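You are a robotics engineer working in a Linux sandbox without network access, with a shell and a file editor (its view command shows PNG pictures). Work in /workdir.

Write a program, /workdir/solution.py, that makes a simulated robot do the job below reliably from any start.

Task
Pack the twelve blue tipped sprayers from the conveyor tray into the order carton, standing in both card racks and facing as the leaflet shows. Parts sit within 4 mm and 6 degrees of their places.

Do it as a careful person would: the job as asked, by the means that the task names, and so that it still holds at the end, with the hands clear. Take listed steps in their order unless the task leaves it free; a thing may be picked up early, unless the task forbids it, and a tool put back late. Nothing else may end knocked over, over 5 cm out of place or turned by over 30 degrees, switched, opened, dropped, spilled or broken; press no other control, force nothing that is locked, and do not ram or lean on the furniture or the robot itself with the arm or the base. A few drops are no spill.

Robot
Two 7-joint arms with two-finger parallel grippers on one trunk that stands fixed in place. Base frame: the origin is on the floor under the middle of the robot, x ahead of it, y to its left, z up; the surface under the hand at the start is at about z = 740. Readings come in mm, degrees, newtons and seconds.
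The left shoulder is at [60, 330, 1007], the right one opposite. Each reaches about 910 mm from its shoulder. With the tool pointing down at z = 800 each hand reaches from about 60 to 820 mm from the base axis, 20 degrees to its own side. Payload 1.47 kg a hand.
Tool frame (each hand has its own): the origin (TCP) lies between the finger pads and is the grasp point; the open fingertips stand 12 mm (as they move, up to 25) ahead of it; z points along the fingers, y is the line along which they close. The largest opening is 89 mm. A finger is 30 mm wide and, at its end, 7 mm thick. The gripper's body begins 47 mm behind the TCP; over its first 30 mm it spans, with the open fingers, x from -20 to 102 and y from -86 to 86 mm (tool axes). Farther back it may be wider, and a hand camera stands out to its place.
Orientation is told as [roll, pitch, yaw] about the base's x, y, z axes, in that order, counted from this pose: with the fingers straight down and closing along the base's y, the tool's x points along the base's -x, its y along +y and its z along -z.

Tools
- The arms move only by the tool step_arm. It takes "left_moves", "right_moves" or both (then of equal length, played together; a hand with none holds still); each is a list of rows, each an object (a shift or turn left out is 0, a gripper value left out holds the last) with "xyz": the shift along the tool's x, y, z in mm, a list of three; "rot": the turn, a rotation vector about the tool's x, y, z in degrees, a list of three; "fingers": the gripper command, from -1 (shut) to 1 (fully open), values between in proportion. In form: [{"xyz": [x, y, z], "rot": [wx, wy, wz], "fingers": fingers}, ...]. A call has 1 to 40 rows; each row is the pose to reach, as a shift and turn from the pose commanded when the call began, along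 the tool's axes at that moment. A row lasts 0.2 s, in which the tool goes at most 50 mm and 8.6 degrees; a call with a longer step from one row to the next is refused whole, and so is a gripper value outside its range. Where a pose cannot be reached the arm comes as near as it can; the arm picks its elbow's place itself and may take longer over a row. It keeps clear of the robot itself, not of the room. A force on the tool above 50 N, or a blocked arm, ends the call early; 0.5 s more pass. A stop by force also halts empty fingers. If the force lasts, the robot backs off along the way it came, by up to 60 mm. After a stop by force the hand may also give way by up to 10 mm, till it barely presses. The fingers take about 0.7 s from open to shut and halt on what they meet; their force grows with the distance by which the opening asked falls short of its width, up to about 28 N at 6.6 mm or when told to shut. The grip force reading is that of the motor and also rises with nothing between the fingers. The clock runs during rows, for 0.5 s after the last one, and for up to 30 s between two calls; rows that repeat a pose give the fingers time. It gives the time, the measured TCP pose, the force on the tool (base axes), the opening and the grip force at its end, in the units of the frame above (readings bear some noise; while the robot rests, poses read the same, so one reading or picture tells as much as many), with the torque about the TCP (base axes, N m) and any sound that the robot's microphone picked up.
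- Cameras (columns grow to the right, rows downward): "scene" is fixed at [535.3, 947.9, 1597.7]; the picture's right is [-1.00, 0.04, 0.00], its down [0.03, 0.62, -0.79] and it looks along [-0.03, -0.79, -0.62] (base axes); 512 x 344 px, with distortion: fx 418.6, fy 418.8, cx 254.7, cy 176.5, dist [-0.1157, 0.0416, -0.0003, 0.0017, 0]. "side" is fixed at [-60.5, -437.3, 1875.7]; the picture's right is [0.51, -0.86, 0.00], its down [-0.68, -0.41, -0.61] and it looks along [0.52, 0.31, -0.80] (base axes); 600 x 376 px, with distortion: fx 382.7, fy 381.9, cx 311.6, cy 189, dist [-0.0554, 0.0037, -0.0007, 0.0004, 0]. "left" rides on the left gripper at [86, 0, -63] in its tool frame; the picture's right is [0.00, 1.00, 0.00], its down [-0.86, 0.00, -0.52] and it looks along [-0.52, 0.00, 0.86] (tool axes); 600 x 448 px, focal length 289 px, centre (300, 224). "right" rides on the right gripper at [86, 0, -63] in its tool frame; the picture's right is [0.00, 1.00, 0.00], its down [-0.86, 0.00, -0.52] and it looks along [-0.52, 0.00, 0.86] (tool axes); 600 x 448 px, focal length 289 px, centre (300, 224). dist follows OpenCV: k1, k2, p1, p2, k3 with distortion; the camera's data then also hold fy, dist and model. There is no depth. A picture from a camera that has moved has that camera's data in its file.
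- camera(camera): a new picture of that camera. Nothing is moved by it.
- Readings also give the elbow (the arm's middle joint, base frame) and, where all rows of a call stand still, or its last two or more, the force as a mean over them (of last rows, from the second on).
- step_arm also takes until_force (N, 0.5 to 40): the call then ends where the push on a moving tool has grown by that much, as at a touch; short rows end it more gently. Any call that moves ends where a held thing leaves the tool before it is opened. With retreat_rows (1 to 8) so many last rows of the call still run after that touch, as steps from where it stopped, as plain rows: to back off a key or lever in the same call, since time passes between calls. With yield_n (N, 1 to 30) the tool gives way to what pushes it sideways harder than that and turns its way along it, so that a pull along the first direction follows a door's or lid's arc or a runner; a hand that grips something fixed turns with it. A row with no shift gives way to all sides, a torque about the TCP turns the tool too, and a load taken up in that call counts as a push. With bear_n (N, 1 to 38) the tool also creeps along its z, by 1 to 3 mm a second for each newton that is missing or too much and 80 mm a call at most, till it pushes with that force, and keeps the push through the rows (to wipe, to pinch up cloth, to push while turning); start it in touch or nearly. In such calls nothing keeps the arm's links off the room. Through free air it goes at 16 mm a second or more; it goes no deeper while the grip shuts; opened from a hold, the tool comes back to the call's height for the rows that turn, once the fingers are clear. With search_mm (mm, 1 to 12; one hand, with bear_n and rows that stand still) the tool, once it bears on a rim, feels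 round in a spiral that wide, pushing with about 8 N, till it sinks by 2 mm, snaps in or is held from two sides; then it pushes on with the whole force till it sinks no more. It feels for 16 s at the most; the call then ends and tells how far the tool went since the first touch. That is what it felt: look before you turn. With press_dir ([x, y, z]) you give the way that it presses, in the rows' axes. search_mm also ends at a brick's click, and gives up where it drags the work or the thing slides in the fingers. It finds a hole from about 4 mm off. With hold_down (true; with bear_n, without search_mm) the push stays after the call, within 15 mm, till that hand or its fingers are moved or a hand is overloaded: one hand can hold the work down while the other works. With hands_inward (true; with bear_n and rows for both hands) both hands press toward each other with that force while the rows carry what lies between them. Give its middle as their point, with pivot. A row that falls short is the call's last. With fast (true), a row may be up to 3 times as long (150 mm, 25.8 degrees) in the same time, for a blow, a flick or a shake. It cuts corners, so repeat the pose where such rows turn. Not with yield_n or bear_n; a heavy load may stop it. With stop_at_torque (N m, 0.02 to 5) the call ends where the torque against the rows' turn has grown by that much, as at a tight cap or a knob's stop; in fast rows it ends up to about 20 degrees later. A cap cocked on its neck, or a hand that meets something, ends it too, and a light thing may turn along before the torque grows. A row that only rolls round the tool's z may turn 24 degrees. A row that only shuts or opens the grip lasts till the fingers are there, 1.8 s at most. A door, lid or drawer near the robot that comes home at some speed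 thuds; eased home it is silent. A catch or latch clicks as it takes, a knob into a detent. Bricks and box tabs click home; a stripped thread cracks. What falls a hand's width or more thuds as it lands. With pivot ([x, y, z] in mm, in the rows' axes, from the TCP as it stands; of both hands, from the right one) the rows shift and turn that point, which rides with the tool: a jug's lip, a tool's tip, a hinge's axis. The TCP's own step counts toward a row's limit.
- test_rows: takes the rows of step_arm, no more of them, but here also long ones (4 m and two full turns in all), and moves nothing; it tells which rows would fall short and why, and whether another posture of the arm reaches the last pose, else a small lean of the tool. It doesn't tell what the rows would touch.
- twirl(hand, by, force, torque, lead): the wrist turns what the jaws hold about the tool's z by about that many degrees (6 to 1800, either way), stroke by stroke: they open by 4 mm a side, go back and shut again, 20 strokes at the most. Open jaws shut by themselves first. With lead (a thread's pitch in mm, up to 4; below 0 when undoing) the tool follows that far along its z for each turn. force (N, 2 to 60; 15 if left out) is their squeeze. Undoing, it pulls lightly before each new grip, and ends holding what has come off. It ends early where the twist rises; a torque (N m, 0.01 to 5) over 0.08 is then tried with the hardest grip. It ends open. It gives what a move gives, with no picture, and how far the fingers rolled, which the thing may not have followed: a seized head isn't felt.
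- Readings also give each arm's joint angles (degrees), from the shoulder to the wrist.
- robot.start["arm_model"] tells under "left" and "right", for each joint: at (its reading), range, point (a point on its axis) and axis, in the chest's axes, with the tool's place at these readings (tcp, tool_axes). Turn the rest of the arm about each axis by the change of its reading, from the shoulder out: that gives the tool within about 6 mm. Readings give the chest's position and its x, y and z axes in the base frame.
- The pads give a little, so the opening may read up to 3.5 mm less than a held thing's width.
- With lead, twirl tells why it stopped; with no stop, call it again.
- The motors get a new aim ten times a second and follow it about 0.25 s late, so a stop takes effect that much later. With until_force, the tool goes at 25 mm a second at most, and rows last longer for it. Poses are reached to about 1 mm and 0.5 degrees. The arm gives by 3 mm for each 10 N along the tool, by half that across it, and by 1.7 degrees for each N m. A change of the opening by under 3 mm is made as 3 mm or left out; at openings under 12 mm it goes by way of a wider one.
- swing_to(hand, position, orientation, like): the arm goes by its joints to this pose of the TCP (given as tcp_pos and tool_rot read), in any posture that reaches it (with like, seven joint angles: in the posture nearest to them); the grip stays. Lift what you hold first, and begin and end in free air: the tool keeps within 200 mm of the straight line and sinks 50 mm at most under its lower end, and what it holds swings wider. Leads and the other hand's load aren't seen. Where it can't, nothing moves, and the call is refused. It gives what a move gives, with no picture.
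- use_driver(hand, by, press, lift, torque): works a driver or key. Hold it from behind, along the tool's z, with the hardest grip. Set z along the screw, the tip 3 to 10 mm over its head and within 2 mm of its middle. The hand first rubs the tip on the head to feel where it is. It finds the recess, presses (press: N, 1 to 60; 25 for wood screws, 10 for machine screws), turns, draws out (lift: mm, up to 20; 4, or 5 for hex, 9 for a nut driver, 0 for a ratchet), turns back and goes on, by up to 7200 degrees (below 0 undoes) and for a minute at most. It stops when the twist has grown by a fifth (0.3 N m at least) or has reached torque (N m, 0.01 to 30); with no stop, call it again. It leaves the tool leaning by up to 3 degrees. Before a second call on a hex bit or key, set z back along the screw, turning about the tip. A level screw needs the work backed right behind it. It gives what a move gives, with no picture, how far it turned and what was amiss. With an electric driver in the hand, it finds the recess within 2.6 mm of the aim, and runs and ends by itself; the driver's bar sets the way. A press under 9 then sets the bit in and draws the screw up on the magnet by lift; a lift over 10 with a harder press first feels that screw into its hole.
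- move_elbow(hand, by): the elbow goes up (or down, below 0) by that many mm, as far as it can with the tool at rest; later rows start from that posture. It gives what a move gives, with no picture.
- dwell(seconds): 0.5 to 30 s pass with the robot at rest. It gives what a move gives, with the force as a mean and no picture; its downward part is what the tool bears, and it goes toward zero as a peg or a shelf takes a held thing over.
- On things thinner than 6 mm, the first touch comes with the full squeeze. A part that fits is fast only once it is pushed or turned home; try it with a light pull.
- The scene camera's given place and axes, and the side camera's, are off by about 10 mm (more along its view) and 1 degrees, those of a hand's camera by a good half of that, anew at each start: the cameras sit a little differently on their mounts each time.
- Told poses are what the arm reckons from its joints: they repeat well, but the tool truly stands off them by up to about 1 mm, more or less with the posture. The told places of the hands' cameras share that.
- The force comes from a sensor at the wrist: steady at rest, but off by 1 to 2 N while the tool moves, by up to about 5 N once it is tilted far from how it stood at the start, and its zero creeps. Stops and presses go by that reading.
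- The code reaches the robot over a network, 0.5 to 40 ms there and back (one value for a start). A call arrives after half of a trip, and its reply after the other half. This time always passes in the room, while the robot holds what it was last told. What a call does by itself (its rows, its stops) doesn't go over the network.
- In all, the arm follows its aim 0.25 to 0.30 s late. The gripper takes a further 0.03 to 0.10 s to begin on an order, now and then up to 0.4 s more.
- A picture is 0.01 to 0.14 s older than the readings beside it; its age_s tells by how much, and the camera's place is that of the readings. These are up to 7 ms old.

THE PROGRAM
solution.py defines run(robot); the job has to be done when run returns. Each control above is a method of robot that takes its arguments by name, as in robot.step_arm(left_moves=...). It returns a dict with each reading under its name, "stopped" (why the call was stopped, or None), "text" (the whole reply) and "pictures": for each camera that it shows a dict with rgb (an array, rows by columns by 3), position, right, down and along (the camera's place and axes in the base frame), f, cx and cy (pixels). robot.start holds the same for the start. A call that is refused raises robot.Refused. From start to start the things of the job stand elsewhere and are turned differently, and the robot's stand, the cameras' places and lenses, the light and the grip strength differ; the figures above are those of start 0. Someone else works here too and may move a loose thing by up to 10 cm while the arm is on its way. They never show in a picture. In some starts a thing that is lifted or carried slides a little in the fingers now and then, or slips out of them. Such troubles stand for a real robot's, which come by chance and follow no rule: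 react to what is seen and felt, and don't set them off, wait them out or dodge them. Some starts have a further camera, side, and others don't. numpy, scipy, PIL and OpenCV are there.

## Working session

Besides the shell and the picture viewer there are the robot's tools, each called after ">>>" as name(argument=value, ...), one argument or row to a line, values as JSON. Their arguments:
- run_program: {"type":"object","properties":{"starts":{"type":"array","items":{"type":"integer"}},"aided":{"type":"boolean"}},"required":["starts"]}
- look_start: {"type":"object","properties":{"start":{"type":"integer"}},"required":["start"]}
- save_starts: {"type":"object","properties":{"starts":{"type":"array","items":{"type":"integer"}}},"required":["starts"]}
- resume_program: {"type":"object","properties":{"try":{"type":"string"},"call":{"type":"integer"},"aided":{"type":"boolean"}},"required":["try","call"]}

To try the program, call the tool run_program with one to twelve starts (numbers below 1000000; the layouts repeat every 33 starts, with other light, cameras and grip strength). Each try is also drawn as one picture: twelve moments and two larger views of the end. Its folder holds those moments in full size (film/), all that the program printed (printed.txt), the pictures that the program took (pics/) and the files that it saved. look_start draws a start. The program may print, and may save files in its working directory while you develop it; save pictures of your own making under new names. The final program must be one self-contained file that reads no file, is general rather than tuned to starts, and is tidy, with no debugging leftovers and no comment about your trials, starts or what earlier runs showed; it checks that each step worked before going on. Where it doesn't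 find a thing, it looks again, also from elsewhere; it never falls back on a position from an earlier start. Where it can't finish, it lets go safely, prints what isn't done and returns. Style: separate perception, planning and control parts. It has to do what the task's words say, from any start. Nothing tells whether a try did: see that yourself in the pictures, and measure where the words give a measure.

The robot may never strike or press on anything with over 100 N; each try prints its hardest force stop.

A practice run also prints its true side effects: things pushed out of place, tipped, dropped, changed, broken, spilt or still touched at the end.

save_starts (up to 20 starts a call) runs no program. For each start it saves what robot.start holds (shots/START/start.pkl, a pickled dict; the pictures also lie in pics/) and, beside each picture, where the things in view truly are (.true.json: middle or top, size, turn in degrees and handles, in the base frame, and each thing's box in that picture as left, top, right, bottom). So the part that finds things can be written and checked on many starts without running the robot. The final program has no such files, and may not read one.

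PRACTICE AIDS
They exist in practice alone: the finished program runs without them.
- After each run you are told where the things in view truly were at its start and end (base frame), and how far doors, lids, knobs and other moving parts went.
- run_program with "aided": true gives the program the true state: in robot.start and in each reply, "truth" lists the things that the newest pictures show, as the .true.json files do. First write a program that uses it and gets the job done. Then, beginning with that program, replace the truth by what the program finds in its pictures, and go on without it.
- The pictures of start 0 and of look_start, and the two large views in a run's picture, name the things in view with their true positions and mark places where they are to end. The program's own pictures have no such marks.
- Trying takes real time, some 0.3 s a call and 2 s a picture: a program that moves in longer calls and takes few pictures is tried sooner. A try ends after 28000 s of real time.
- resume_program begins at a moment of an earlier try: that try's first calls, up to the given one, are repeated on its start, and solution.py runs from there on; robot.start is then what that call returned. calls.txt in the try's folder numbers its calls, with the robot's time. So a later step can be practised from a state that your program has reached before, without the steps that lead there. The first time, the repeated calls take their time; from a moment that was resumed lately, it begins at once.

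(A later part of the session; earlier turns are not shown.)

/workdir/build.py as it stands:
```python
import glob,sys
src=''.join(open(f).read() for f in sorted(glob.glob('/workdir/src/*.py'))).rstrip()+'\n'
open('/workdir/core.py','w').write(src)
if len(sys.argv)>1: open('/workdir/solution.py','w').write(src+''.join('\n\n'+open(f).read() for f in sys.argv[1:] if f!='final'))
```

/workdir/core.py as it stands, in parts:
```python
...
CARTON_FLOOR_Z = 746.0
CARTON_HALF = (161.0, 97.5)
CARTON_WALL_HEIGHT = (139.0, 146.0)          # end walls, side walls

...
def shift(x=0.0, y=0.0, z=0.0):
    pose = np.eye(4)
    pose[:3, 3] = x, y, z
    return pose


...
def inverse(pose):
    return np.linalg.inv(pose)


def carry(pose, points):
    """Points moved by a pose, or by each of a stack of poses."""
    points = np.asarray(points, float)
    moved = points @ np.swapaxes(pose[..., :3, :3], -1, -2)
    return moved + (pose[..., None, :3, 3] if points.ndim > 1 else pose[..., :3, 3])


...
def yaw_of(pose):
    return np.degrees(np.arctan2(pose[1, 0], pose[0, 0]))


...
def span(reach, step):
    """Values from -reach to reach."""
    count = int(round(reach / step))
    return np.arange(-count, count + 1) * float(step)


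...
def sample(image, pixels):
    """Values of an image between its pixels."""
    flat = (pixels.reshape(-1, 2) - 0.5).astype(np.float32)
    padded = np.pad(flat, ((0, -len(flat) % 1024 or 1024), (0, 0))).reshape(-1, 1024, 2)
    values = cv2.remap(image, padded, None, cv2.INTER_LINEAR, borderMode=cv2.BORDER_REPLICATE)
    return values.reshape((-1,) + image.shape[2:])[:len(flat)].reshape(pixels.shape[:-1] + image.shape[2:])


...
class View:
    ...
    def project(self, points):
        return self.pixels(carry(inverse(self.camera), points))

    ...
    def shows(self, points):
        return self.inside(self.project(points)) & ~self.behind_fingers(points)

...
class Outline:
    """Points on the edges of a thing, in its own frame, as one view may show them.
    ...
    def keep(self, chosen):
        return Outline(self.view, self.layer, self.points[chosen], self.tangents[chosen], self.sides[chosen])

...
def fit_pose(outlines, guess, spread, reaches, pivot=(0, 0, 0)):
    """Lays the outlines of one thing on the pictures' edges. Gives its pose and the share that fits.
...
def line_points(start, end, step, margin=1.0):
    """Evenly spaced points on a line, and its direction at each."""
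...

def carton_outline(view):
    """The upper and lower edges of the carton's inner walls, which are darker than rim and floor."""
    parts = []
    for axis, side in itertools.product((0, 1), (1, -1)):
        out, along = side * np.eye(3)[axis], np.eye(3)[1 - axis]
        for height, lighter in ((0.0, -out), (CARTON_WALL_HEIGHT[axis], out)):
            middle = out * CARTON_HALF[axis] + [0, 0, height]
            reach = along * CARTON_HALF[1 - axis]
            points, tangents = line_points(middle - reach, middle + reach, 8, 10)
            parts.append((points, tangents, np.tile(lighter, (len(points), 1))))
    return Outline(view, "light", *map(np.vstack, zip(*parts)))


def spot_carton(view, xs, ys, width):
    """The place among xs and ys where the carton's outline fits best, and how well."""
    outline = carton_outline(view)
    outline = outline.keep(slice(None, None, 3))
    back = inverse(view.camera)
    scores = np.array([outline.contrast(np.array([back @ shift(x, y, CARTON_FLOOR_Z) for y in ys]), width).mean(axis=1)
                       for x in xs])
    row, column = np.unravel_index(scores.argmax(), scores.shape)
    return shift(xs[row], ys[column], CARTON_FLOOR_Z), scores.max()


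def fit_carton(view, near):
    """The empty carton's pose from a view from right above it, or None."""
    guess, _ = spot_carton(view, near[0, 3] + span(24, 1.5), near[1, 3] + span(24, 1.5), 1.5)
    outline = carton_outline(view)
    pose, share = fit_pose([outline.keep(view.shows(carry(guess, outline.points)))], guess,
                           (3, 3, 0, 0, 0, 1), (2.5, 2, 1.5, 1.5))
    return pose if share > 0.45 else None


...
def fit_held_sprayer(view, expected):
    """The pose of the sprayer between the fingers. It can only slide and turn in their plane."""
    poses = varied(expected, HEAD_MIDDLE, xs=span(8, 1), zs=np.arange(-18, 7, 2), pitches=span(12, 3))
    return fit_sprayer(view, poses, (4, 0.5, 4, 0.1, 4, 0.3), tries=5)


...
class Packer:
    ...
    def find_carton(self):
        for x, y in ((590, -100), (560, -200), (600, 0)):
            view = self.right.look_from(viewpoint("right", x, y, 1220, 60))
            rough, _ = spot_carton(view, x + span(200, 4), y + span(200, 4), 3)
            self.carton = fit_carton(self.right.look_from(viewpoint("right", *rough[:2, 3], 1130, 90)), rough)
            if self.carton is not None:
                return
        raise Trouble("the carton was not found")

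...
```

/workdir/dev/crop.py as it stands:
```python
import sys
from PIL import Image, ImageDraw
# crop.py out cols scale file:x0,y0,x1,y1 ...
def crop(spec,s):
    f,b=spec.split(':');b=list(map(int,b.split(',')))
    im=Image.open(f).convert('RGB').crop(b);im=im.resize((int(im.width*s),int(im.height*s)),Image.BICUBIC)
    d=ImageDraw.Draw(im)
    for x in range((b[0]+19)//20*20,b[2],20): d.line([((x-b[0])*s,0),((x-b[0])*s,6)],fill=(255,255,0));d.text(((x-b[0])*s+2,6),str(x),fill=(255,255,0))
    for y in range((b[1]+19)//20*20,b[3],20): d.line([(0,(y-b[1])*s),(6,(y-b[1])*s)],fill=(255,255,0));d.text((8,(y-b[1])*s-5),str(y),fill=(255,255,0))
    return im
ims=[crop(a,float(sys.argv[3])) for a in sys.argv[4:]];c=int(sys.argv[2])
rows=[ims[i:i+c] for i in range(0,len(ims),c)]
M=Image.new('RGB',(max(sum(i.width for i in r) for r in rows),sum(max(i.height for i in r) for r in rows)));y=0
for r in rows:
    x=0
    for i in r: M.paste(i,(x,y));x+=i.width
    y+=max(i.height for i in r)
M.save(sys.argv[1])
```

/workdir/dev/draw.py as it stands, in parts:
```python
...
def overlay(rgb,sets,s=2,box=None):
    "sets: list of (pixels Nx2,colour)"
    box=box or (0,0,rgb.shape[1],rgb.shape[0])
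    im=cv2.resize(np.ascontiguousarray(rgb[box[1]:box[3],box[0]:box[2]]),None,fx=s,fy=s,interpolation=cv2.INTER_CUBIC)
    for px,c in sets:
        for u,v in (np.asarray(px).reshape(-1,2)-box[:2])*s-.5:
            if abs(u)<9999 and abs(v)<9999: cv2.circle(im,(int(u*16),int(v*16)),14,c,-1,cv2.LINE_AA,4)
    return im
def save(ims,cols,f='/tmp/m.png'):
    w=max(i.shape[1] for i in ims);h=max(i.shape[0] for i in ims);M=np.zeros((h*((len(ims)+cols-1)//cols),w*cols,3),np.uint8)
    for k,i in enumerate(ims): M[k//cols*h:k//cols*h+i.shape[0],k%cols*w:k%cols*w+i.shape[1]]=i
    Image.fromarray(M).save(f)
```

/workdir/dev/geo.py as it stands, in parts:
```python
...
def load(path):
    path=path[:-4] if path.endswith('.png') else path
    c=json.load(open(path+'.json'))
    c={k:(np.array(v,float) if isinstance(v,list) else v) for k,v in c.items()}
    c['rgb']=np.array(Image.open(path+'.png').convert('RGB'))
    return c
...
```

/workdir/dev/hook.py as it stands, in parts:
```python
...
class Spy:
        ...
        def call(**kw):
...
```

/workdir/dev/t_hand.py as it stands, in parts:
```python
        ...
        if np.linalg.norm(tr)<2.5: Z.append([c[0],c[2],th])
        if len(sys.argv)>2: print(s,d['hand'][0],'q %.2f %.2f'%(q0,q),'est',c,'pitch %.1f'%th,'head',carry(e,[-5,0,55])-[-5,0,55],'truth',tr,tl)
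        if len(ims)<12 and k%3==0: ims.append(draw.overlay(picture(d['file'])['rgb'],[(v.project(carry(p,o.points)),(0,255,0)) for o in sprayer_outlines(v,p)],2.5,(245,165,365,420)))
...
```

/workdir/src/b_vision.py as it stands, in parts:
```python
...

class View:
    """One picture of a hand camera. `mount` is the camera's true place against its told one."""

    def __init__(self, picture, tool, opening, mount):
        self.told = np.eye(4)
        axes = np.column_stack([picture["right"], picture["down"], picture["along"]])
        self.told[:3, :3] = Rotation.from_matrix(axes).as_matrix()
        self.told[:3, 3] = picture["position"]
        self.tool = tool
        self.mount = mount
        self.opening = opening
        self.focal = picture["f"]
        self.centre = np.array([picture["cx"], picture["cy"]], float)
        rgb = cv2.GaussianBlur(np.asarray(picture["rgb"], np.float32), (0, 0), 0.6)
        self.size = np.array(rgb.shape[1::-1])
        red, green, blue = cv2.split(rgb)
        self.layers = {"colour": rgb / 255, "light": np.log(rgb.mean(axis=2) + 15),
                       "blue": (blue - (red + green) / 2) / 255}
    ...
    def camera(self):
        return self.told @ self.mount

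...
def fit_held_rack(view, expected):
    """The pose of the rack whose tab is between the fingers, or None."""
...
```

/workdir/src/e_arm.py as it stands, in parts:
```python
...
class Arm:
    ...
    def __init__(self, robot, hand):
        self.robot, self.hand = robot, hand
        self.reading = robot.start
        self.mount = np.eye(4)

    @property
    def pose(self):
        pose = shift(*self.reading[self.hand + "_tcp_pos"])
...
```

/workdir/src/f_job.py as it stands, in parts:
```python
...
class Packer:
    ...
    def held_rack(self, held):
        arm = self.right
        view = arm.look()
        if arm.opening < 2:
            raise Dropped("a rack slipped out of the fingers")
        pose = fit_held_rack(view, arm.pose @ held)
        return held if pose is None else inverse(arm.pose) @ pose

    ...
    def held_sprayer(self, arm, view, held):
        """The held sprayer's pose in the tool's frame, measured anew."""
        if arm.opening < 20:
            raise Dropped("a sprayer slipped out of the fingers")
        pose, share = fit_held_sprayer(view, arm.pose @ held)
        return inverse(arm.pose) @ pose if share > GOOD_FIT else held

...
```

>>> run_program(
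  starts=[3],
  aided=true,
)

```text
start 3: the program ran to its end; ended at 12 s after 6 calls; force stops 0; side effects: none; picture: runs/012_start3/film.png
truly, at the start (base frame, mm): card rack middle [624.0, -288.0, 809.0], turned -98.0 degrees; blue tipped short sprayer middle [464.0, 289.0, 850.0], turned -94.0 degrees; blue tipped short sprayer middle [520.0, 289.0, 850.0], turned -87.0 degrees; blue tipped short sprayer middle [630.0, 289.0, 850.0], turned -91.0 degrees; blue tipped short sprayer middle [684.0, 289.0, 850.0], turned -93.0 degrees; blue tipped short sprayer middle [520.0, 202.0, 850.0], turned -88.0 degrees; blue tipped short sprayer middle [575.0, 202.0, 850.0], turned -90.0 degrees; card rack middle [582.0, -582.0, 809.0], turned 133.0 degrees; blue tipped short sprayer middle [630.0, 202.0, 850.0], turned -92.0 degrees; blue tipped short sprayer middle [684.0, 202.0, 850.0], turned -94.0 degrees; blue tipped short sprayer middle [465.0, 115.0, 850.0], turned -87.0 degrees; blue tipped short sprayer middle [520.0, 115.0, 850.0], turned -89.0 degrees; blue tipped short sprayer middle [575.0, 115.0, 850.0], turned -91.0 degrees; blue tipped short sprayer middle [686.0, 115.0, 850.0], turned -86.0 degrees; order carton near flap middle [412.0, -100.0, 837.0], turned to 172.0 degrees (shut -90.0, open 172.0); order carton right flap middle [585.0, -210.0, 842.0], turned to 172.0 degrees (shut -90.0, open 172.0)
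truly, at the end (base frame, mm): card rack middle [624.0, -288.0, 809.0], turned -98.0 degrees; blue tipped short sprayer middle [464.0, 289.0, 850.0], turned -94.0 degrees; blue tipped short sprayer middle [520.0, 289.0, 850.0], turned -87.0 degrees; blue tipped short sprayer middle [630.0, 289.0, 850.0], turned -91.0 degrees; blue tipped short sprayer middle [684.0, 289.0, 850.0], turned -93.0 degrees; blue tipped short sprayer middle [520.0, 202.0, 850.0], turned -88.0 degrees; blue tipped short sprayer middle [575.0, 202.0, 850.0], turned -90.0 degrees; card rack middle [582.0, -582.0, 809.0], turned 133.0 degrees; blue tipped short sprayer middle [630.0, 202.0, 850.0], turned -92.0 degrees; blue tipped short sprayer middle [684.0, 202.0, 850.0], turned -94.0 degrees; blue tipped short sprayer middle [465.0, 115.0, 850.0], turned -87.0 degrees; blue tipped short sprayer middle [520.0, 115.0, 850.0], turned -89.0 degrees; blue tipped short sprayer middle [575.0, 115.0, 850.0], turned -91.0 degrees; blue tipped short sprayer middle [686.0, 115.0, 850.0], turned -86.0 degrees; red tipped short sprayer middle [575.0, 289.0, 850.0], turned -89.0 degrees; green tipped short sprayer middle [465.0, 202.0, 850.0], turned -86.0 degrees
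truly, parts that move: order carton near flap turns from -90 (shut) to 172 (open) degrees: 172 at the start, 172 to 172 on the way, 172 at the end; order carton right flap turns from -90 (shut) to 172 (open) degrees: 172 at the start, 172 to 172 on the way, 172 at the end
return self.look()
           ~~~~~~~~~^^
  File "solution.py", line 877, in look
    self.call(self.robot.camera, camera=self.hand)
    ~~~~~~~~~^^^^^^^^^^^^^^^^^^^^^^^^^^^^^^^^^^^^^
  File "solution.py", line 838, in call
    self.reading = tool(**arguments)
                   ~~~~^^^^^^^^^^^^^
  File "solution.py", line 1230, in call
    print(json.dumps({'n': STATE['n'], 'hand': h, 'tag': names[:4], 'p': r[h + '_tcp_pos'], 'rot': r[h + '_tool_rot'], 'op': r[h + '_opening'],
                                                                         ~^^^^^^^^^^^^^^^^
KeyError: 'right_tcp_pos'
```

```bash
cd /workdir; cat runs/010_start3/pics/$(ls runs/010_start3/pics | grep json | tail -1); echo; python - <<'EOF'
import pickle,numpy as np
for s in (0,3,5):
    d=pickle.load(open(f'shots/{s}/start.pkl','rb'))
    print(d['pictures'].keys(),{k:v for k,v in d['pictures']['left'].items() if k!='rgb'})
EOF
cat runs/012_start3/log.txt | head
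```

```text
{"position": [682.2, 252.6, 1002.5], "right": [-0.9985, 0.0542, -0.0006], "down": [0.0538, 0.9925, 0.1103], "along": [0.0066, 0.1102, -0.9939], "f": 289.3, "cx": 300.0, "cy": 224.0, "age_s": 0.049}
dict_keys(['scene', 'right', 'left', 'side']) {'position': array([ 251.3,  618.1, 1183.9]), 'right': array([-0.0014,  1.    , -0.0012]), 'down': array([0.856 , 0.0018, 0.517 ]), 'along': array([ 5.17e-01, -3.00e-04, -8.56e-01]), 'f': 289.3, 'cx': 300.0, 'cy': 224.0, 'age_s': 0.026}
dict_keys(['scene', 'right', 'left', 'side']) {'position': array([ 231.3,  637.5, 1177.8]), 'right': array([-1.8e-03,  1.0e+00, -7.0e-04]), 'down': array([0.8556, 0.0019, 0.5176]), 'along': array([ 5.176e-01,  4.000e-04, -8.556e-01]), 'f': 289.3, 'cx': 300.0, 'cy': 224.0, 'age_s': 0.023}
dict_keys(['scene', 'right', 'left', 'side']) {'position': array([ 276.9,  148.4, 1183.5]), 'right': array([-8.e-04,  1.e+00, -8.e-04]), 'down': array([0.8565, 0.0011, 0.5161]), 'along': array([ 5.161e-01, -2.000e-04, -8.565e-01]), 'f': 289.3, 'cx': 300.0, 'cy': 224.0, 'age_s': 0.109}
1 t6 l go_home 0 [440.0, 449.9, 1100.3] [-0.2, 25.0, 89.9] F [-0.3, 0.4, -0.1] op 88.8 q [-3, -8, -26, 104, 19, 95, -118]
3 t9 r go_home 0 [440.2, -470.2, 1099.7] [-0.1, 24.9, -89.9] F [-1.0, -0.3, -0.2] op 88.8 q [-14, -5, -18, 101, 20, 97, -122]
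5 t12 r move<look_from<find_loose_racks 6 [564.5, -474.5, 1096.9] [0.0, 25.2, -120.1] F [-0.1, -0.3, -0.4] op 88.8 q [-12, 6, -16, 92, 27, 82, -92]
Traceback (most recent call last):
  File "solution.py", line 1286, in run
    try: _run(Spy(robot))
         ~~~~^^^^^^^^^^^^
  File "solution.py", line 1191, in run
    Packer(robot).work()
    ~~~~~~~~~~~~~~~~~~^^
```

```bash
cd /workdir; python - <<'EOF'
import re
p='src/b_vision.py';s=open(p).read()
s=s.replace('''class View:
    """One picture of a hand camera. `mount` is the camera's true place against its told one."""

    def __init__(self, picture, tool, opening, mount):
        self.told = np.eye(4)
        axes = np.column_stack([picture["right"], picture["down"], picture["along"]])
        self.told[:3, :3] = Rotation.from_matrix(axes).as_matrix()
        self.told[:3, 3] = picture["position"]
        self.tool = tool
''','''def told_pose(picture):
    """Where the robot reckons that the camera was."""
    pose = shift(*picture["position"])
    axes = np.column_stack([picture["right"], picture["down"], picture["along"]])
    pose[:3, :3] = Rotation.from_matrix(axes).as_matrix()
    return pose


class View:
    """One picture of a hand camera. `mount` is the camera's true place against its told one."""

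    def __init__(self, picture, camera_in_tool, mount, opening):
        self.told = told_pose(picture)
        self.tool = self.told @ inverse(camera_in_tool)
''')
open(p,'w').write(s)
p='src/e_arm.py';s=open(p).read()
s=s.replace('''        self.mount = np.eye(4)

    @property
    def pose''','''        self.camera_in_tool = inverse(self.pose) @ told_pose(robot.start["pictures"][hand])
        self.mount = np.eye(4)

    @property
    def pose''')
s=s.replace('''        self.call(self.robot.camera, camera=self.hand)
        return View(self.reading["pictures"][self.hand], self.pose, self.opening, self.mount)''','''        picture = self.robot.camera(camera=self.hand)["pictures"][self.hand]
        return View(picture, self.camera_in_tool, self.mount, self.opening)''')
open(p,'w').write(s)
p='src/f_job.py';s=open(p).read()
s=s.replace('''        pose = fit_held_rack(view, arm.pose @ held)
        return held if pose is None else inverse(arm.pose) @ pose''','''        pose = fit_held_rack(view, view.tool @ held)
        return held if pose is None else inverse(view.tool) @ pose''')
s=s.replace('''        pose, share = fit_held_sprayer(view, arm.pose @ held)
        return inverse(arm.pose) @ pose if share''','''        pose, share = fit_held_sprayer(view, view.tool @ held)
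        return inverse(view.tool) @ pose if share''')
open(p,'w').write(s)
p='dev/hook.py';s=open(p).read()
s=s.replace("""'p': r[h + '_tcp_pos'], 'rot': r[h + '_tool_rot'], 'op': r[h + '_opening'],
                                          'mount': getattr(pk, h).mount.tolist() if pk else None,""","""'cit': getattr(pk, h).camera_in_tool.tolist(), 'op': getattr(pk, h).opening,
                                          'mount': getattr(pk, h).mount.tolist(),""")
open(p,'w').write(s)
EOF
cat > dev/data.py <<'EOF'
import glob,json,os,numpy as np
from PIL import Image
def picture(f):
    c=json.load(open(f[:-4]+'.json'));c={k:(np.array(v,float) if isinstance(v,list) else v) for k,v in c.items()}
    c['rgb']=np.array(Image.open(f).convert('RGB'));return c
def index(run):
    fs=sorted((f for f in glob.glob(run+'/pics/*.png') if ('left' in f or 'right' in f) and not os.path.basename(f).startswith('000_')),key=lambda f:int(os.path.basename(f).split('_')[0]))
    ds=[json.loads(l) for l in open(run+'/pictruth.jsonl')]
    assert len(fs)==len(ds),(len(fs),len(ds))
    for f,d in zip(fs,ds): d['file']=f;assert d['hand'] in f
    return ds
def view(f,opening=40,mount=np.eye(4)):
    import core
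    return core.View(picture(f),core.CAMERA_IN_TOOL,mount,opening)
def dview(d):
    import core
    return core.View(picture(d['file']),np.array(d['cit']),np.array(d['mount']),d['op'])
def at(run,n): return next(d for d in index(run) if d['n']==n)
EOF
python build.py dev/hook.py && python -c "import solution"
```

```text
(no output)
```

>>> run_program(
  starts=[3],
  aided=true,
)

```text
start 3: the program ran to its end; ended at 39 s after 30 calls; force stops 0; side effects: none; picture: runs/013_start3/film.png
truly, at the start (base frame, mm): card rack middle [624.0, -288.0, 809.0], turned -98.0 degrees; blue tipped short sprayer middle [464.0, 289.0, 850.0], turned -94.0 degrees; blue tipped short sprayer middle [520.0, 289.0, 850.0], turned -87.0 degrees; blue tipped short sprayer middle [630.0, 289.0, 850.0], turned -91.0 degrees; blue tipped short sprayer middle [684.0, 289.0, 850.0], turned -93.0 degrees; blue tipped short sprayer middle [520.0, 202.0, 850.0], turned -88.0 degrees; blue tipped short sprayer middle [575.0, 202.0, 850.0], turned -90.0 degrees; card rack middle [582.0, -582.0, 809.0], turned 133.0 degrees; blue tipped short sprayer middle [630.0, 202.0, 850.0], turned -92.0 degrees; blue tipped short sprayer middle [684.0, 202.0, 850.0], turned -94.0 degrees; blue tipped short sprayer middle [465.0, 115.0, 850.0], turned -87.0 degrees; blue tipped short sprayer middle [520.0, 115.0, 850.0], turned -89.0 degrees; blue tipped short sprayer middle [575.0, 115.0, 850.0], turned -91.0 degrees; blue tipped short sprayer middle [686.0, 115.0, 850.0], turned -86.0 degrees; order carton near flap middle [412.0, -100.0, 837.0], turned to 172.0 degrees (shut -90.0, open 172.0); order carton right flap middle [585.0, -210.0, 842.0], turned to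 172.0 degrees (shut -90.0, open 172.0)
truly, at the end (base frame, mm): card rack middle [624.0, -288.0, 809.0], turned -98.0 degrees; blue tipped short sprayer middle [464.0, 289.0, 850.0], turned -94.0 degrees; blue tipped short sprayer middle [520.0, 289.0, 850.0], turned -87.0 degrees; blue tipped short sprayer middle [630.0, 289.0, 850.0], turned -91.0 degrees; blue tipped short sprayer middle [684.0, 289.0, 850.0], turned -93.0 degrees; blue tipped short sprayer middle [520.0, 202.0, 850.0], turned -88.0 degrees; blue tipped short sprayer middle [575.0, 202.0, 850.0], turned -90.0 degrees; card rack middle [582.0, -582.0, 809.0], turned 133.0 degrees; blue tipped short sprayer middle [630.0, 202.0, 850.0], turned -92.0 degrees; blue tipped short sprayer middle [684.0, 202.0, 850.0], turned -94.0 degrees; blue tipped short sprayer middle [465.0, 115.0, 850.0], turned -87.0 degrees; blue tipped short sprayer middle [520.0, 115.0, 850.0], turned -89.0 degrees; blue tipped short sprayer middle [575.0, 115.0, 850.0], turned -91.0 degrees; blue tipped short sprayer middle [686.0, 115.0, 850.0], turned -86.0 degrees; order carton right flap middle [585.0, -210.0, 842.0], turned to 172.0 degrees (shut -90.0, open 172.0); order carton left flap middle [585.0, 10.0, 842.0], turned to 172.0 degrees (shut -90.0, open 172.0)
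truly, parts that move: order carton near flap turns from -90 (shut) to 172 (open) degrees: 172 at the start, 172 to 172 on the way, 172 at the end; order carton right flap turns from -90 (shut) to 172 (open) degrees: 172 at the start, 172 to 172 on the way, 172 at the end; order carton left flap turns from -90 (shut) to 172 (open) degrees: 172 at the start, 172 to 172 on the way, 172 at the end
Not done: the carton was not found
```

```bash
cd /workdir; cut -c1-330 runs/013_start3/log.txt; cat > dev/t_carton.py <<'EOF'
import sys; sys.path[:0]=['.','dev']
from core import *; from data import *; import draw
D=[d for d in index(sys.argv[1]) if 'find_carton' in d['tag']]
ims=[]
for d in D[:2]:
    v=dview(d);o=carton_outline(v);ims.append(draw.overlay(picture(d['file'])['rgb'],[(v.project(carry(shift(585,-100,746),o.points)),(0,255,0))],1.6))
draw.save(ims,2)
EOF
python dev/t_carton.py runs/013_start3
```

```text
1 t6 l go_home 0 [440.0, 449.9, 1100.3] [-0.2, 25.0, 89.9] F [-0.3, 0.4, -0.1] op 88.8 q [-3, -8, -26, 104, 19, 95, -118]
3 t9 r go_home 0 [440.2, -470.2, 1099.7] [-0.1, 24.9, -89.9] F [-1.0, -0.3, -0.2] op 88.8 q [-14, -5, -18, 101, 20, 97, -122]
5 t12 r move<look_from<find_loose_racks 6 [564.5, -474.5, 1096.9] [0.0, 25.2, -120.1] F [-0.1, -0.3, -0.4] op 88.8 q [-12, 6, -16, 92, 27, 82, -92]
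6 PIC right look<look_from<find_loose_racks
    > find_racks 0.1s [627.7 -289.4 816.8 | 0.5 0.4 -8.6] err [ 3.6 -1.4  2.8] yaw -0.6 tilt 0.6/0; [583.8 -583.9 815.7 | 0.3 0.1 43.0] err [ 1.8 -1.9  1.7] yaw 0.0 tilt 0.3/0
7 t14 r move<look_from<calibrate 6 [605.1, -487.9, 1060.0] [-0.1, 24.9, -89.8] F [-1.0, -0.4, -0.3] op 88.8 q [-18, 29, -12, 65, 28, 99, -118]
8 PIC right look<look_from<calibrate
9 t16 r move<look_from<calibrate 8 [527.6, -504.5, 1024.2] [0.1, 32.1, -135.1] F [0.3, -0.4, -0.3] op 88.8 q [-16, -2, -17, 116, 35, 63, -93]
10 PIC right look<look_from<calibrate
11 t19 r move<look_from<calibrate 9 [566.2, -436.6, 1054.6] [0.2, 12.2, -180.0] F [0.5, -0.3, -0.1] op 88.8 q [-10, -2, -3, 108, 3, 62, -14]
12 PIC right look<look_from<calibrate
13 t21 r move<look_from<calibrate 7 [502.8, -377.3, 1060.1] [-0.2, 24.9, 144.7] F [1.4, -0.1, 0.3] op 88.8 q [-12, -23, 10, 131, -12, 50, 39]
14 PIC right look<look_from<calibrate
15 t23 r move<look_from<calibrate 9 [538.8, -524.0, 1009.8] [-0.2, 25.0, -160.0] F [1.0, -0.3, -0.2] op 88.8 q [0, -4, -28, 121, 22, 48, -61]
16 PIC right look<look_from<calibrate
17 t26 r move<look_from<calibrate 13 [623.9, -457.7, 1035.7] [-0.4, 10.0, -75.0] F [-0.4, 0.0, 0.1] op 88.8 q [-3, 27, -19, 70, 16, 90, -126]
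18 PIC right look<look_from<calibrate
    > find_mount 0.5s [-6.1 -1.0 2.2 | -0.0 0.5 -0.4][-0.0, 0.54, -0.45]
19 t29 r move<look_from<find_carton 11 [565.2, -144.0, 1126.1] [0.3, 25.0, -119.9] F [-0.2, -0.6, -0.3] op 88.8 q [19, -2, -6, 101, 19, 65, -52]
20 PIC right look<look_from<find_carton
    > spot_carton 0.1s [590.0 -96.0 746.0 | 0.0 0.0 0.0] 0.51
21 t31 r move<look_from<find_carton 6 [589.5, -146.4, 1035.8] [0.2, 25.0, -90.0] F [-0.9, -0.4, -0.5] op 88.8 q [16, 12, -7, 95, 28, 71, -89]
22 PIC right look<look_from<find_carton
    > fit_carton 0.0s None[('right flap', [585.0, -203.0, 890.0]), ('left flap', [585.0, 3.0, 890.0])]
23 t33 r move<look_from<find_carton 6 [534.6, -245.0, 1126.3] [-0.2, 25.1, -120.0] F [-0.3, -0.4, -0.2] op 88.8 q [12, -10, -10, 108, 21, 70, -63]
24 PIC right look<look_from<find_carton
    > spot_carton 0.1s [588.0 -120.0 746.0 | 0.0 0.0 0.0] 0.40
25 t35 r move<look_from<find_carton 6 [588.3, -171.2, 1035.7] [0.1, 24.9, -90.0] F [-0.9, -0.4, -0.6] op 88.8 q [14, 11, -8, 96, 28, 72, -92]
26 PIC right look<look_from<find_carton
    > fit_carton 0.0s None[('right flap', [585.0, -203.0, 890.0])]
27 t37 r move<look_from<find_carton 6 [574.7, -44.3, 1126.7] [-0.4, 24.9, -120.0] F [0.0, -0.4, -0.3] op 88.8 q [26, 6, -2, 92, 17, 63, -41]
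28 PIC right look<look_from<find_carton
    > spot_carton 0.1s [584.0 -96.0 746.0 | 0.0 0.0 0.0] 0.55
29 t39 r move<look_from<find_carton 6 [583.9, -147.5, 1035.9] [0.2, 24.8, -90.2] F [-0.8, -0.1, -0.1] op 88.8 q [15, 10, -6, 97, 27, 70, -89]
30 PIC right look<look_from<find_carton
    > fit_carton 0.0s None[('right flap', [585.0, -203.0, 890.0]), ('left flap', [585.0, 3.0, 890.0])]
TROUBLE Trouble the carton was not found ['find_carton']
END calls 30 pics 13 cpu 2
```

View /tmp/m.png

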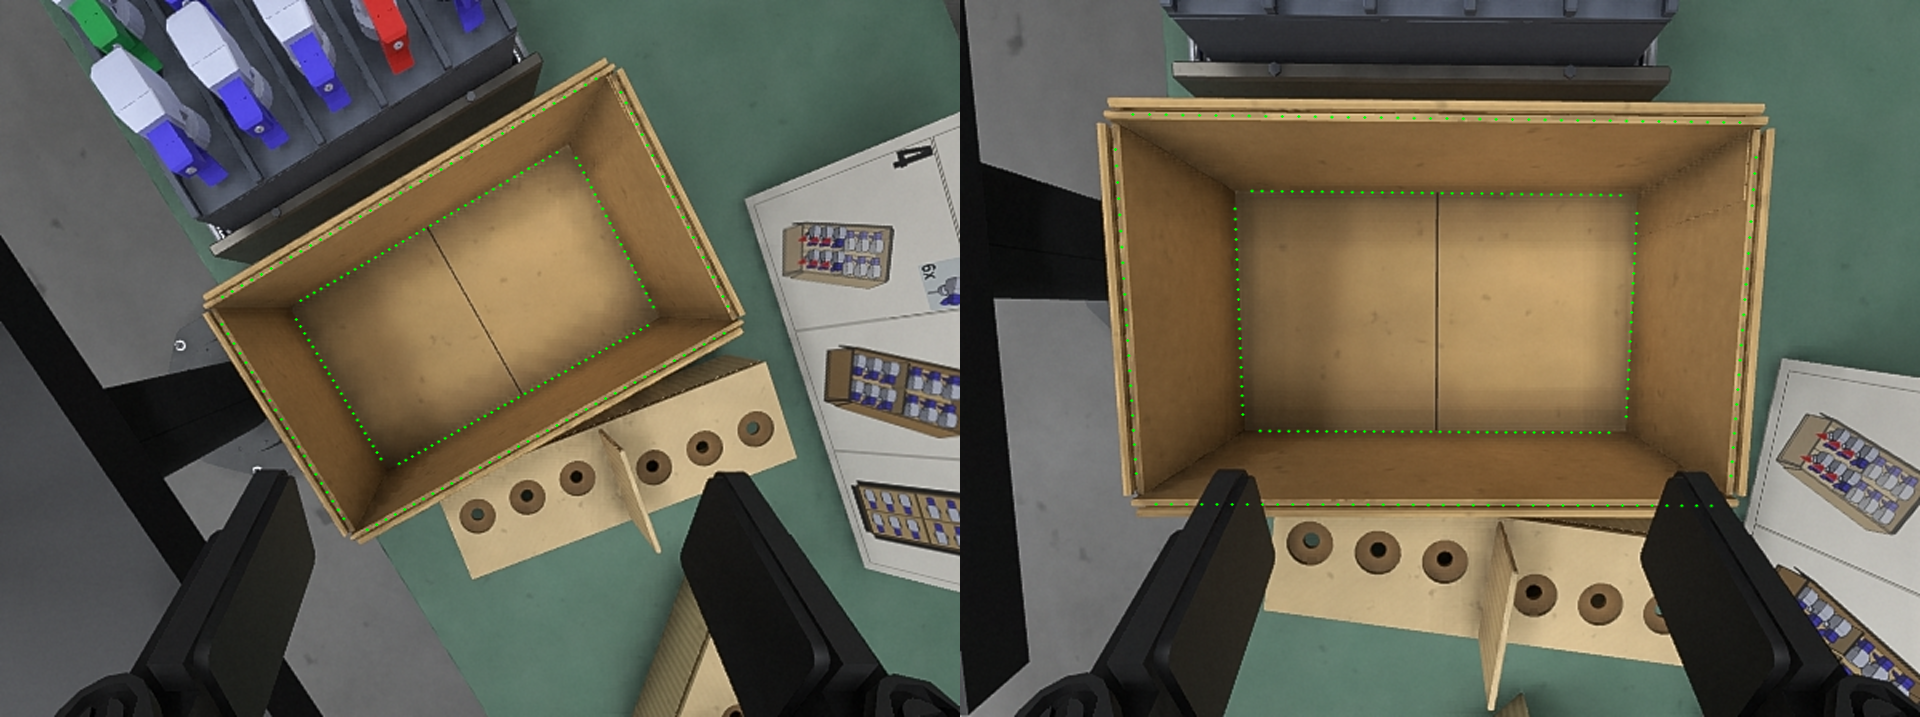

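```bash
cd /workdir; cat > /tmp/t.py <<'EOF'
import sys; sys.path[:0]=['.','dev']
from core import *; from data import *; import draw
np.set_printoptions(precision=2,suppress=True,linewidth=200)
D=[d for d in index('runs/013_start3') if 'find_carton' in d['tag']]
# inner edge position (dark->light) as function of assumed height, per view
for axis,side in itertools.product((0,1),(1,-1)):
  for z in (883,886,889,892):
    res=[]
    for d in D:
        v=dview(d);t=np.arange(-10,16,.25);al=np.arange(-70,70,3.)
        P=np.zeros((len(t),len(al),3));P[...,axis]=side*(CARTON_HALF[axis]+t)[:,None];P[...,1-axis]=al;P+=[585,-100,z]
        px=v.project(P.reshape(-1,3));ok=v.shows(P.reshape(-1,3)).reshape(len(t),-1).all(0)
        if ok.sum()<5: res.append(np.nan);continue
        pr=sample(v.layers['light'],px).reshape(len(t),-1)[:,ok].mean(1);g=np.gradient(pr)
        k=np.flatnonzero((g[1:-1]>g[:-2])&(g[1:-1]>=g[2:])&(g[1:-1]>.5*g.max()))[0]+1
        res.append(t[k]+CARTON_HALF[axis])
    print(axis,side,z,np.array(res))
print([dview(d).camera[:3,3] for d in D])
EOF
python /tmp/t.py; f=$(python -c "
import sys; sys.path[:0]=['.','dev']
from data import *; print(at('runs/013_start3',22)['file'])"); python dev/crop.py /tmp/m.png 2 8 $f:80,50,180,110 $f:430,50,530,110 $f:80,280,180,340 $f:430,280,530,340
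```

```text
0 1 883 [160.   160.   159.75 160.25 160.5  160.25]
0 1 886 [158.5  158.   158.   158.25 165.   158.  ]
0 1 889 [157.25 156.   156.25 156.25 157.75 156.  ]
0 1 892 [155.75 154.   154.5  154.25 156.5  154.  ]
0 -1 883 [165.5  159.25 159.5  159.   164.5  159.25]
0 -1 886 [164.   157.25 158.25 157.25 163.   157.25]
0 -1 889 [162.5  155.25 157.25 155.25 161.5  155.5 ]
0 -1 892 [161.   153.25 156.   153.25 154.   153.5 ]
1 1 883 [ 98.75  99.25 100.   100.    97.25  99.25]
1 1 886 [98.   98.25 98.25 98.5  97.25 98.25]
1 1 889 [97.   97.   96.75 97.25 97.5  97.  ]
1 1 892 [96.25 96.   95.   95.75 97.5  96.  ]
1 -1 883 [ 97.5   98.    96.   102.    98.75  98.  ]
1 -1 886 [ 96.75  96.75  96.   101.    97.    96.75]
1 -1 889 [ 95.75  95.5   96.   100.    95.25  95.5 ]
1 -1 892 [94.75 94.25 96.   99.   93.5  94.  ]
[array([ 586.07,  -95.29, 1218.09]), array([ 583.67,  -93.95, 1127.4 ]), array([ 556.05, -196.89, 1217.84]), array([ 582.67, -118.45, 1127.41]), array([ 596.24,    4.01, 1218.16]), array([ 577.98,  -94.44, 1127.49])]
```

View /tmp/m.png

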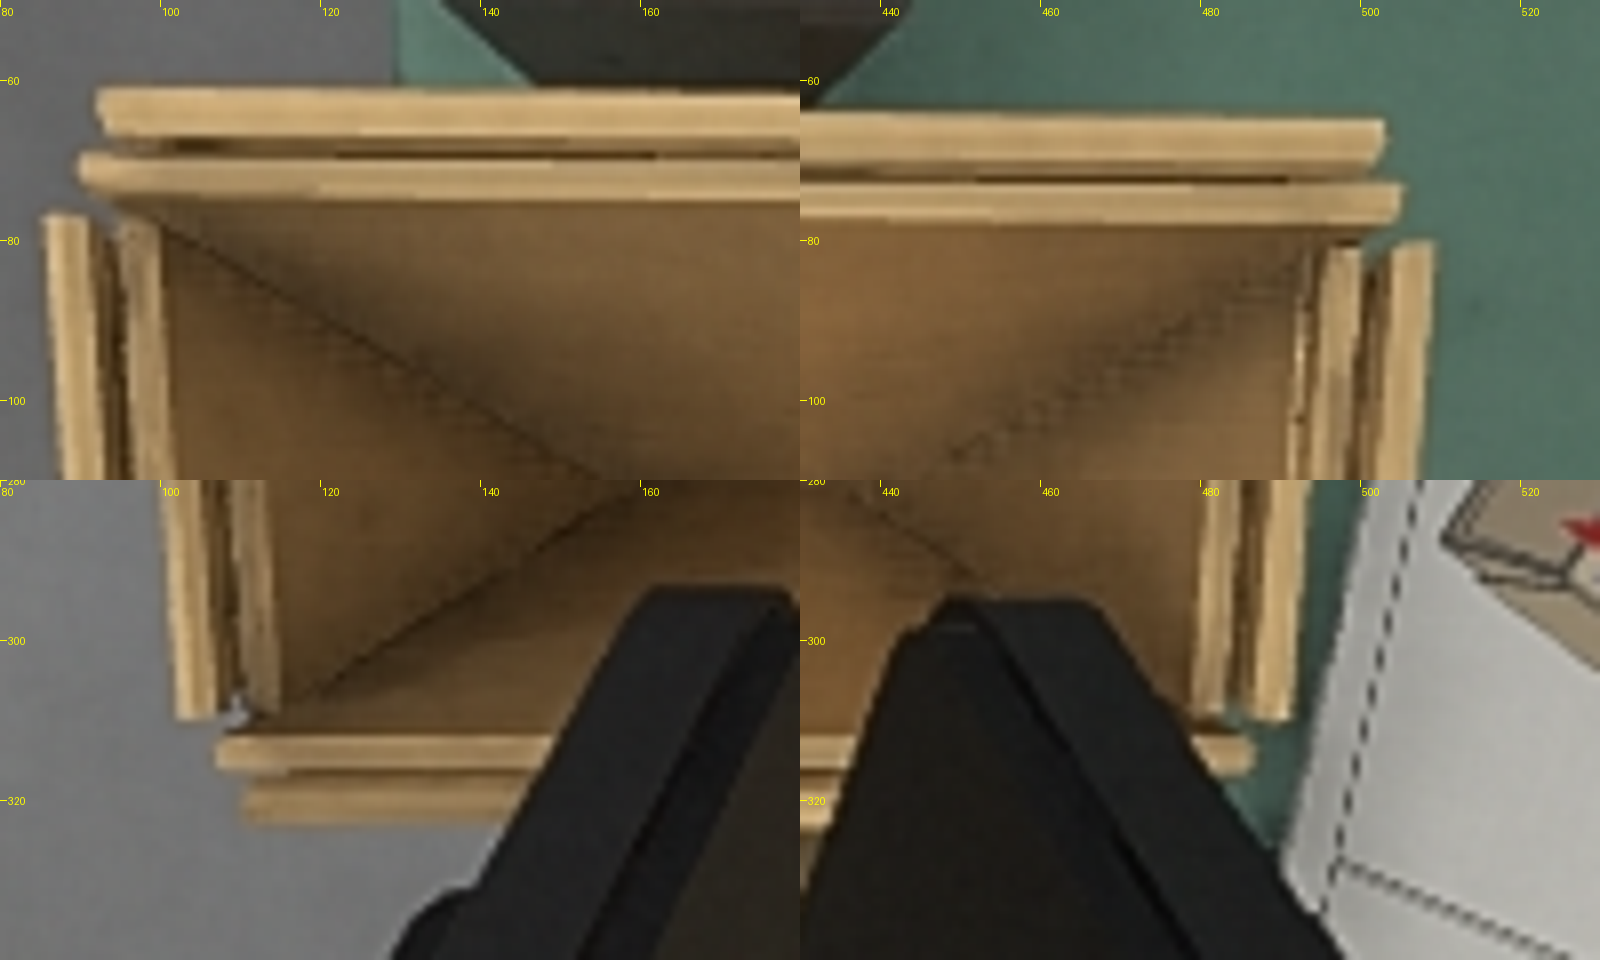

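```bash
cd /workdir; python - <<'EOF'
p='src/a_head.py';s=open(p).read()
s=s.replace("CARTON_HALF = (161.0, 97.5)","CARTON_HALF = (160.2, 97.4)").replace("CARTON_WALL_HEIGHT = (139.0, 146.0) ","CARTON_WALL_HEIGHT = (136.5, 141.0) ")
open(p,'w').write(s)
p='src/b_vision.py';s=open(p).read()
a=s.index('def carton_outline');b=s.index('def spot_carton')
s=s[:a]+'''def carton_outline(view):
    """The upper edges of the carton's inner walls, which are darker than the rim."""
    parts = []
    for axis, side in itertools.product((0, 1), (1, -1)):
        out, reach = side * np.eye(3)[axis], np.eye(3)[1 - axis] * CARTON_HALF[1 - axis]
        middle = out * CARTON_HALF[axis] + [0, 0, CARTON_WALL_HEIGHT[axis]]
        points, tangents = line_points(middle - reach, middle + reach, CARTON_HALF[1 - axis] / 16, 10)
        parts.append((points, tangents, np.tile(out, (len(points), 1))))
    return Outline(view, "light", *map(np.vstack, zip(*parts)))


'''+s[b:]
s=s.replace("""    guess, _ = spot_carton(view, near[0, 3] + span(24, 1.5), near[1, 3] + span(24, 1.5), 1.5)""","""    guess, _ = spot_carton(view, near[0, 3] + span(24, 1), near[1, 3] + span(24, 1), 1.5)""")
s=s.replace("return pose if share > 0.45 else None","return pose if share > 0.7 else None")
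open(p,'w').write(s)
p='src/f_job.py';s=open(p).read()
s=s.replace("spot_carton(view, x + span(200, 4), y + span(200, 4), 3)","spot_carton(view, x + span(200, 2.5), y + span(200, 2.5), 2)")
open(p,'w').write(s)
EOF
python build.py dev/hook.py; cat > dev/t_carton.py <<'EOF'
import sys,time; sys.path[:0]=['.','dev']
from core import *; from data import *; import draw
np.set_printoptions(precision=2,suppress=True,linewidth=200)
for run in sys.argv[1:]:
  for d in [d for d in index(run) if 'find_carton' in d['tag']]:
    v=dview(d);t=time.time();r,q=spot_carton(v,590+span(200,2.5),-100+span(200,2.5),2);t=time.time()-t
    guess,_=spot_carton(v,r[0,3]+span(24,1),r[1,3]+span(24,1),1.5);o=carton_outline(v)
    p,sh=fit_pose([o.keep(v.shows(carry(guess,o.points)))],guess,(3,3,0,0,0,1),(2.5,2,1.5,1.5))
    print(v.camera[:3,3],r[:2,3],'%.2f %.1fs'%(q,t),p[:2,3],'%.2f %.2f'%(yaw_of(p),sh))
EOF
python dev/t_carton.py runs/013_start3
```

```text
[ 586.07  -95.29 1218.09] [ 585. -100.] 0.79 0.2s [585.17 -99.4 ] 0.17 0.98
[ 583.67  -93.95 1127.4 ] [ 585. -100.] 0.86 0.2s [585.55 -99.58] 0.24 0.84
[ 556.05 -196.89 1217.84] [ 585. -100.] 0.66 0.2s [585.49 -98.8 ] 0.20 0.77
[ 582.67 -118.45 1127.41] [ 585. -100.] 0.89 0.2s [585.67 -99.27] 0.25 0.93
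[ 596.24    4.01 1218.16] [ 580. -100.] 0.71 0.2s [585.8  -99.79] 0.04 0.91
[ 577.98  -94.44 1127.49] [ 585. -100.] 0.90 0.2s [585.49 -99.5 ] 0.21 0.98
```

```bash
cd /workdir; sed -i 's/return pose if share > 0.7 else None/return pose if share > 0.6 else None/' src/b_vision.py; python build.py dev/hook.py
```

```text
(no output)
```

>>> run_program(
  starts=[3],
  aided=true,
)

```text
start 3: the program ran to its end; ended at 1004 s after 702 calls; force stops 0; side effects: card rack is still touched; picture: runs/014_start3/film.png
truly, at the start (base frame, mm): card rack middle [624.0, -288.0, 809.0], turned -98.0 degrees; blue tipped short sprayer middle [464.0, 289.0, 850.0], turned -94.0 degrees; blue tipped short sprayer middle [520.0, 289.0, 850.0], turned -87.0 degrees; blue tipped short sprayer middle [630.0, 289.0, 850.0], turned -91.0 degrees; blue tipped short sprayer middle [684.0, 289.0, 850.0], turned -93.0 degrees; blue tipped short sprayer middle [520.0, 202.0, 850.0], turned -88.0 degrees; blue tipped short sprayer middle [575.0, 202.0, 850.0], turned -90.0 degrees; card rack middle [582.0, -582.0, 809.0], turned 133.0 degrees; blue tipped short sprayer middle [630.0, 202.0, 850.0], turned -92.0 degrees; blue tipped short sprayer middle [684.0, 202.0, 850.0], turned -94.0 degrees; blue tipped short sprayer middle [465.0, 115.0, 850.0], turned -87.0 degrees; blue tipped short sprayer middle [520.0, 115.0, 850.0], turned -89.0 degrees; blue tipped short sprayer middle [575.0, 115.0, 850.0], turned -91.0 degrees; blue tipped short sprayer middle [686.0, 115.0, 850.0], turned -86.0 degrees; order carton near flap middle [412.0, -100.0, 837.0], turned to 172.0 degrees (shut -90.0, open 172.0); order carton right flap middle [585.0, -210.0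, 842.0], turned to 172.0 degrees (shut -90.0, open 172.0)
truly, at the end (base frame, mm): card rack middle [585.0, -50.0, 815.0], turned -90.0 degrees; blue tipped short sprayer middle [718.0, -147.0, 816.0], turned 90.0 degrees; blue tipped short sprayer middle [619.0, -50.0, 816.0], turned 90.0 degrees; blue tipped short sprayer middle [630.0, 289.0, 850.0], turned -91.0 degrees; blue tipped short sprayer middle [684.0, 289.0, 850.0], turned -93.0 degrees; blue tipped short sprayer middle [670.0, -146.0, 816.0], turned 90.0 degrees; blue tipped short sprayer middle [555.0, -148.0, 816.0], turned -90.0 degrees; card rack middle [588.0, -147.0, 815.0], turned 90.0 degrees; blue tipped short sprayer middle [630.0, 202.0, 850.0], turned -92.0 degrees; blue tipped short sprayer middle [684.0, 202.0, 850.0], turned -94.0 degrees; blue tipped short sprayer middle [716.0, -50.0, 816.0], turned 90.0 degrees; blue tipped short sprayer middle [666.0, -51.0, 816.0], turned 90.0 degrees; blue tipped short sprayer middle [622.0, -147.0, 816.0], turned 90.0 degrees; blue tipped short sprayer middle [686.0, 115.0, 850.0], turned -86.0 degrees; order carton right flap middle [586.0, -209.0, 842.0], turned to 172.3 degrees (shut -90.0, open 172.0); order carton middle [586.0, -100.0, 814.0], turned -90.0 degrees
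truly, parts that move: order carton near flap turns from -90 (shut) to 172 (open) degrees: 172 at the start, 172 to 172.2 on the way, 172.2 at the end; order carton right flap turns from -90 (shut) to 172 (open) degrees: 172 at the start, 172 to 172.3 on the way, 172.3 at the end; order carton left flap turns from -90 (shut) to 172 (open) degrees: 172 at the start, 172 to 172.2 on the way, 172.2 at the end; order carton far flap turns from -90 (shut) to 172 (open) degrees: 172 at the start, 172 to 172.2 on the way, 172.2 at the end
Not done: the fingers do not get around a sprayer
```

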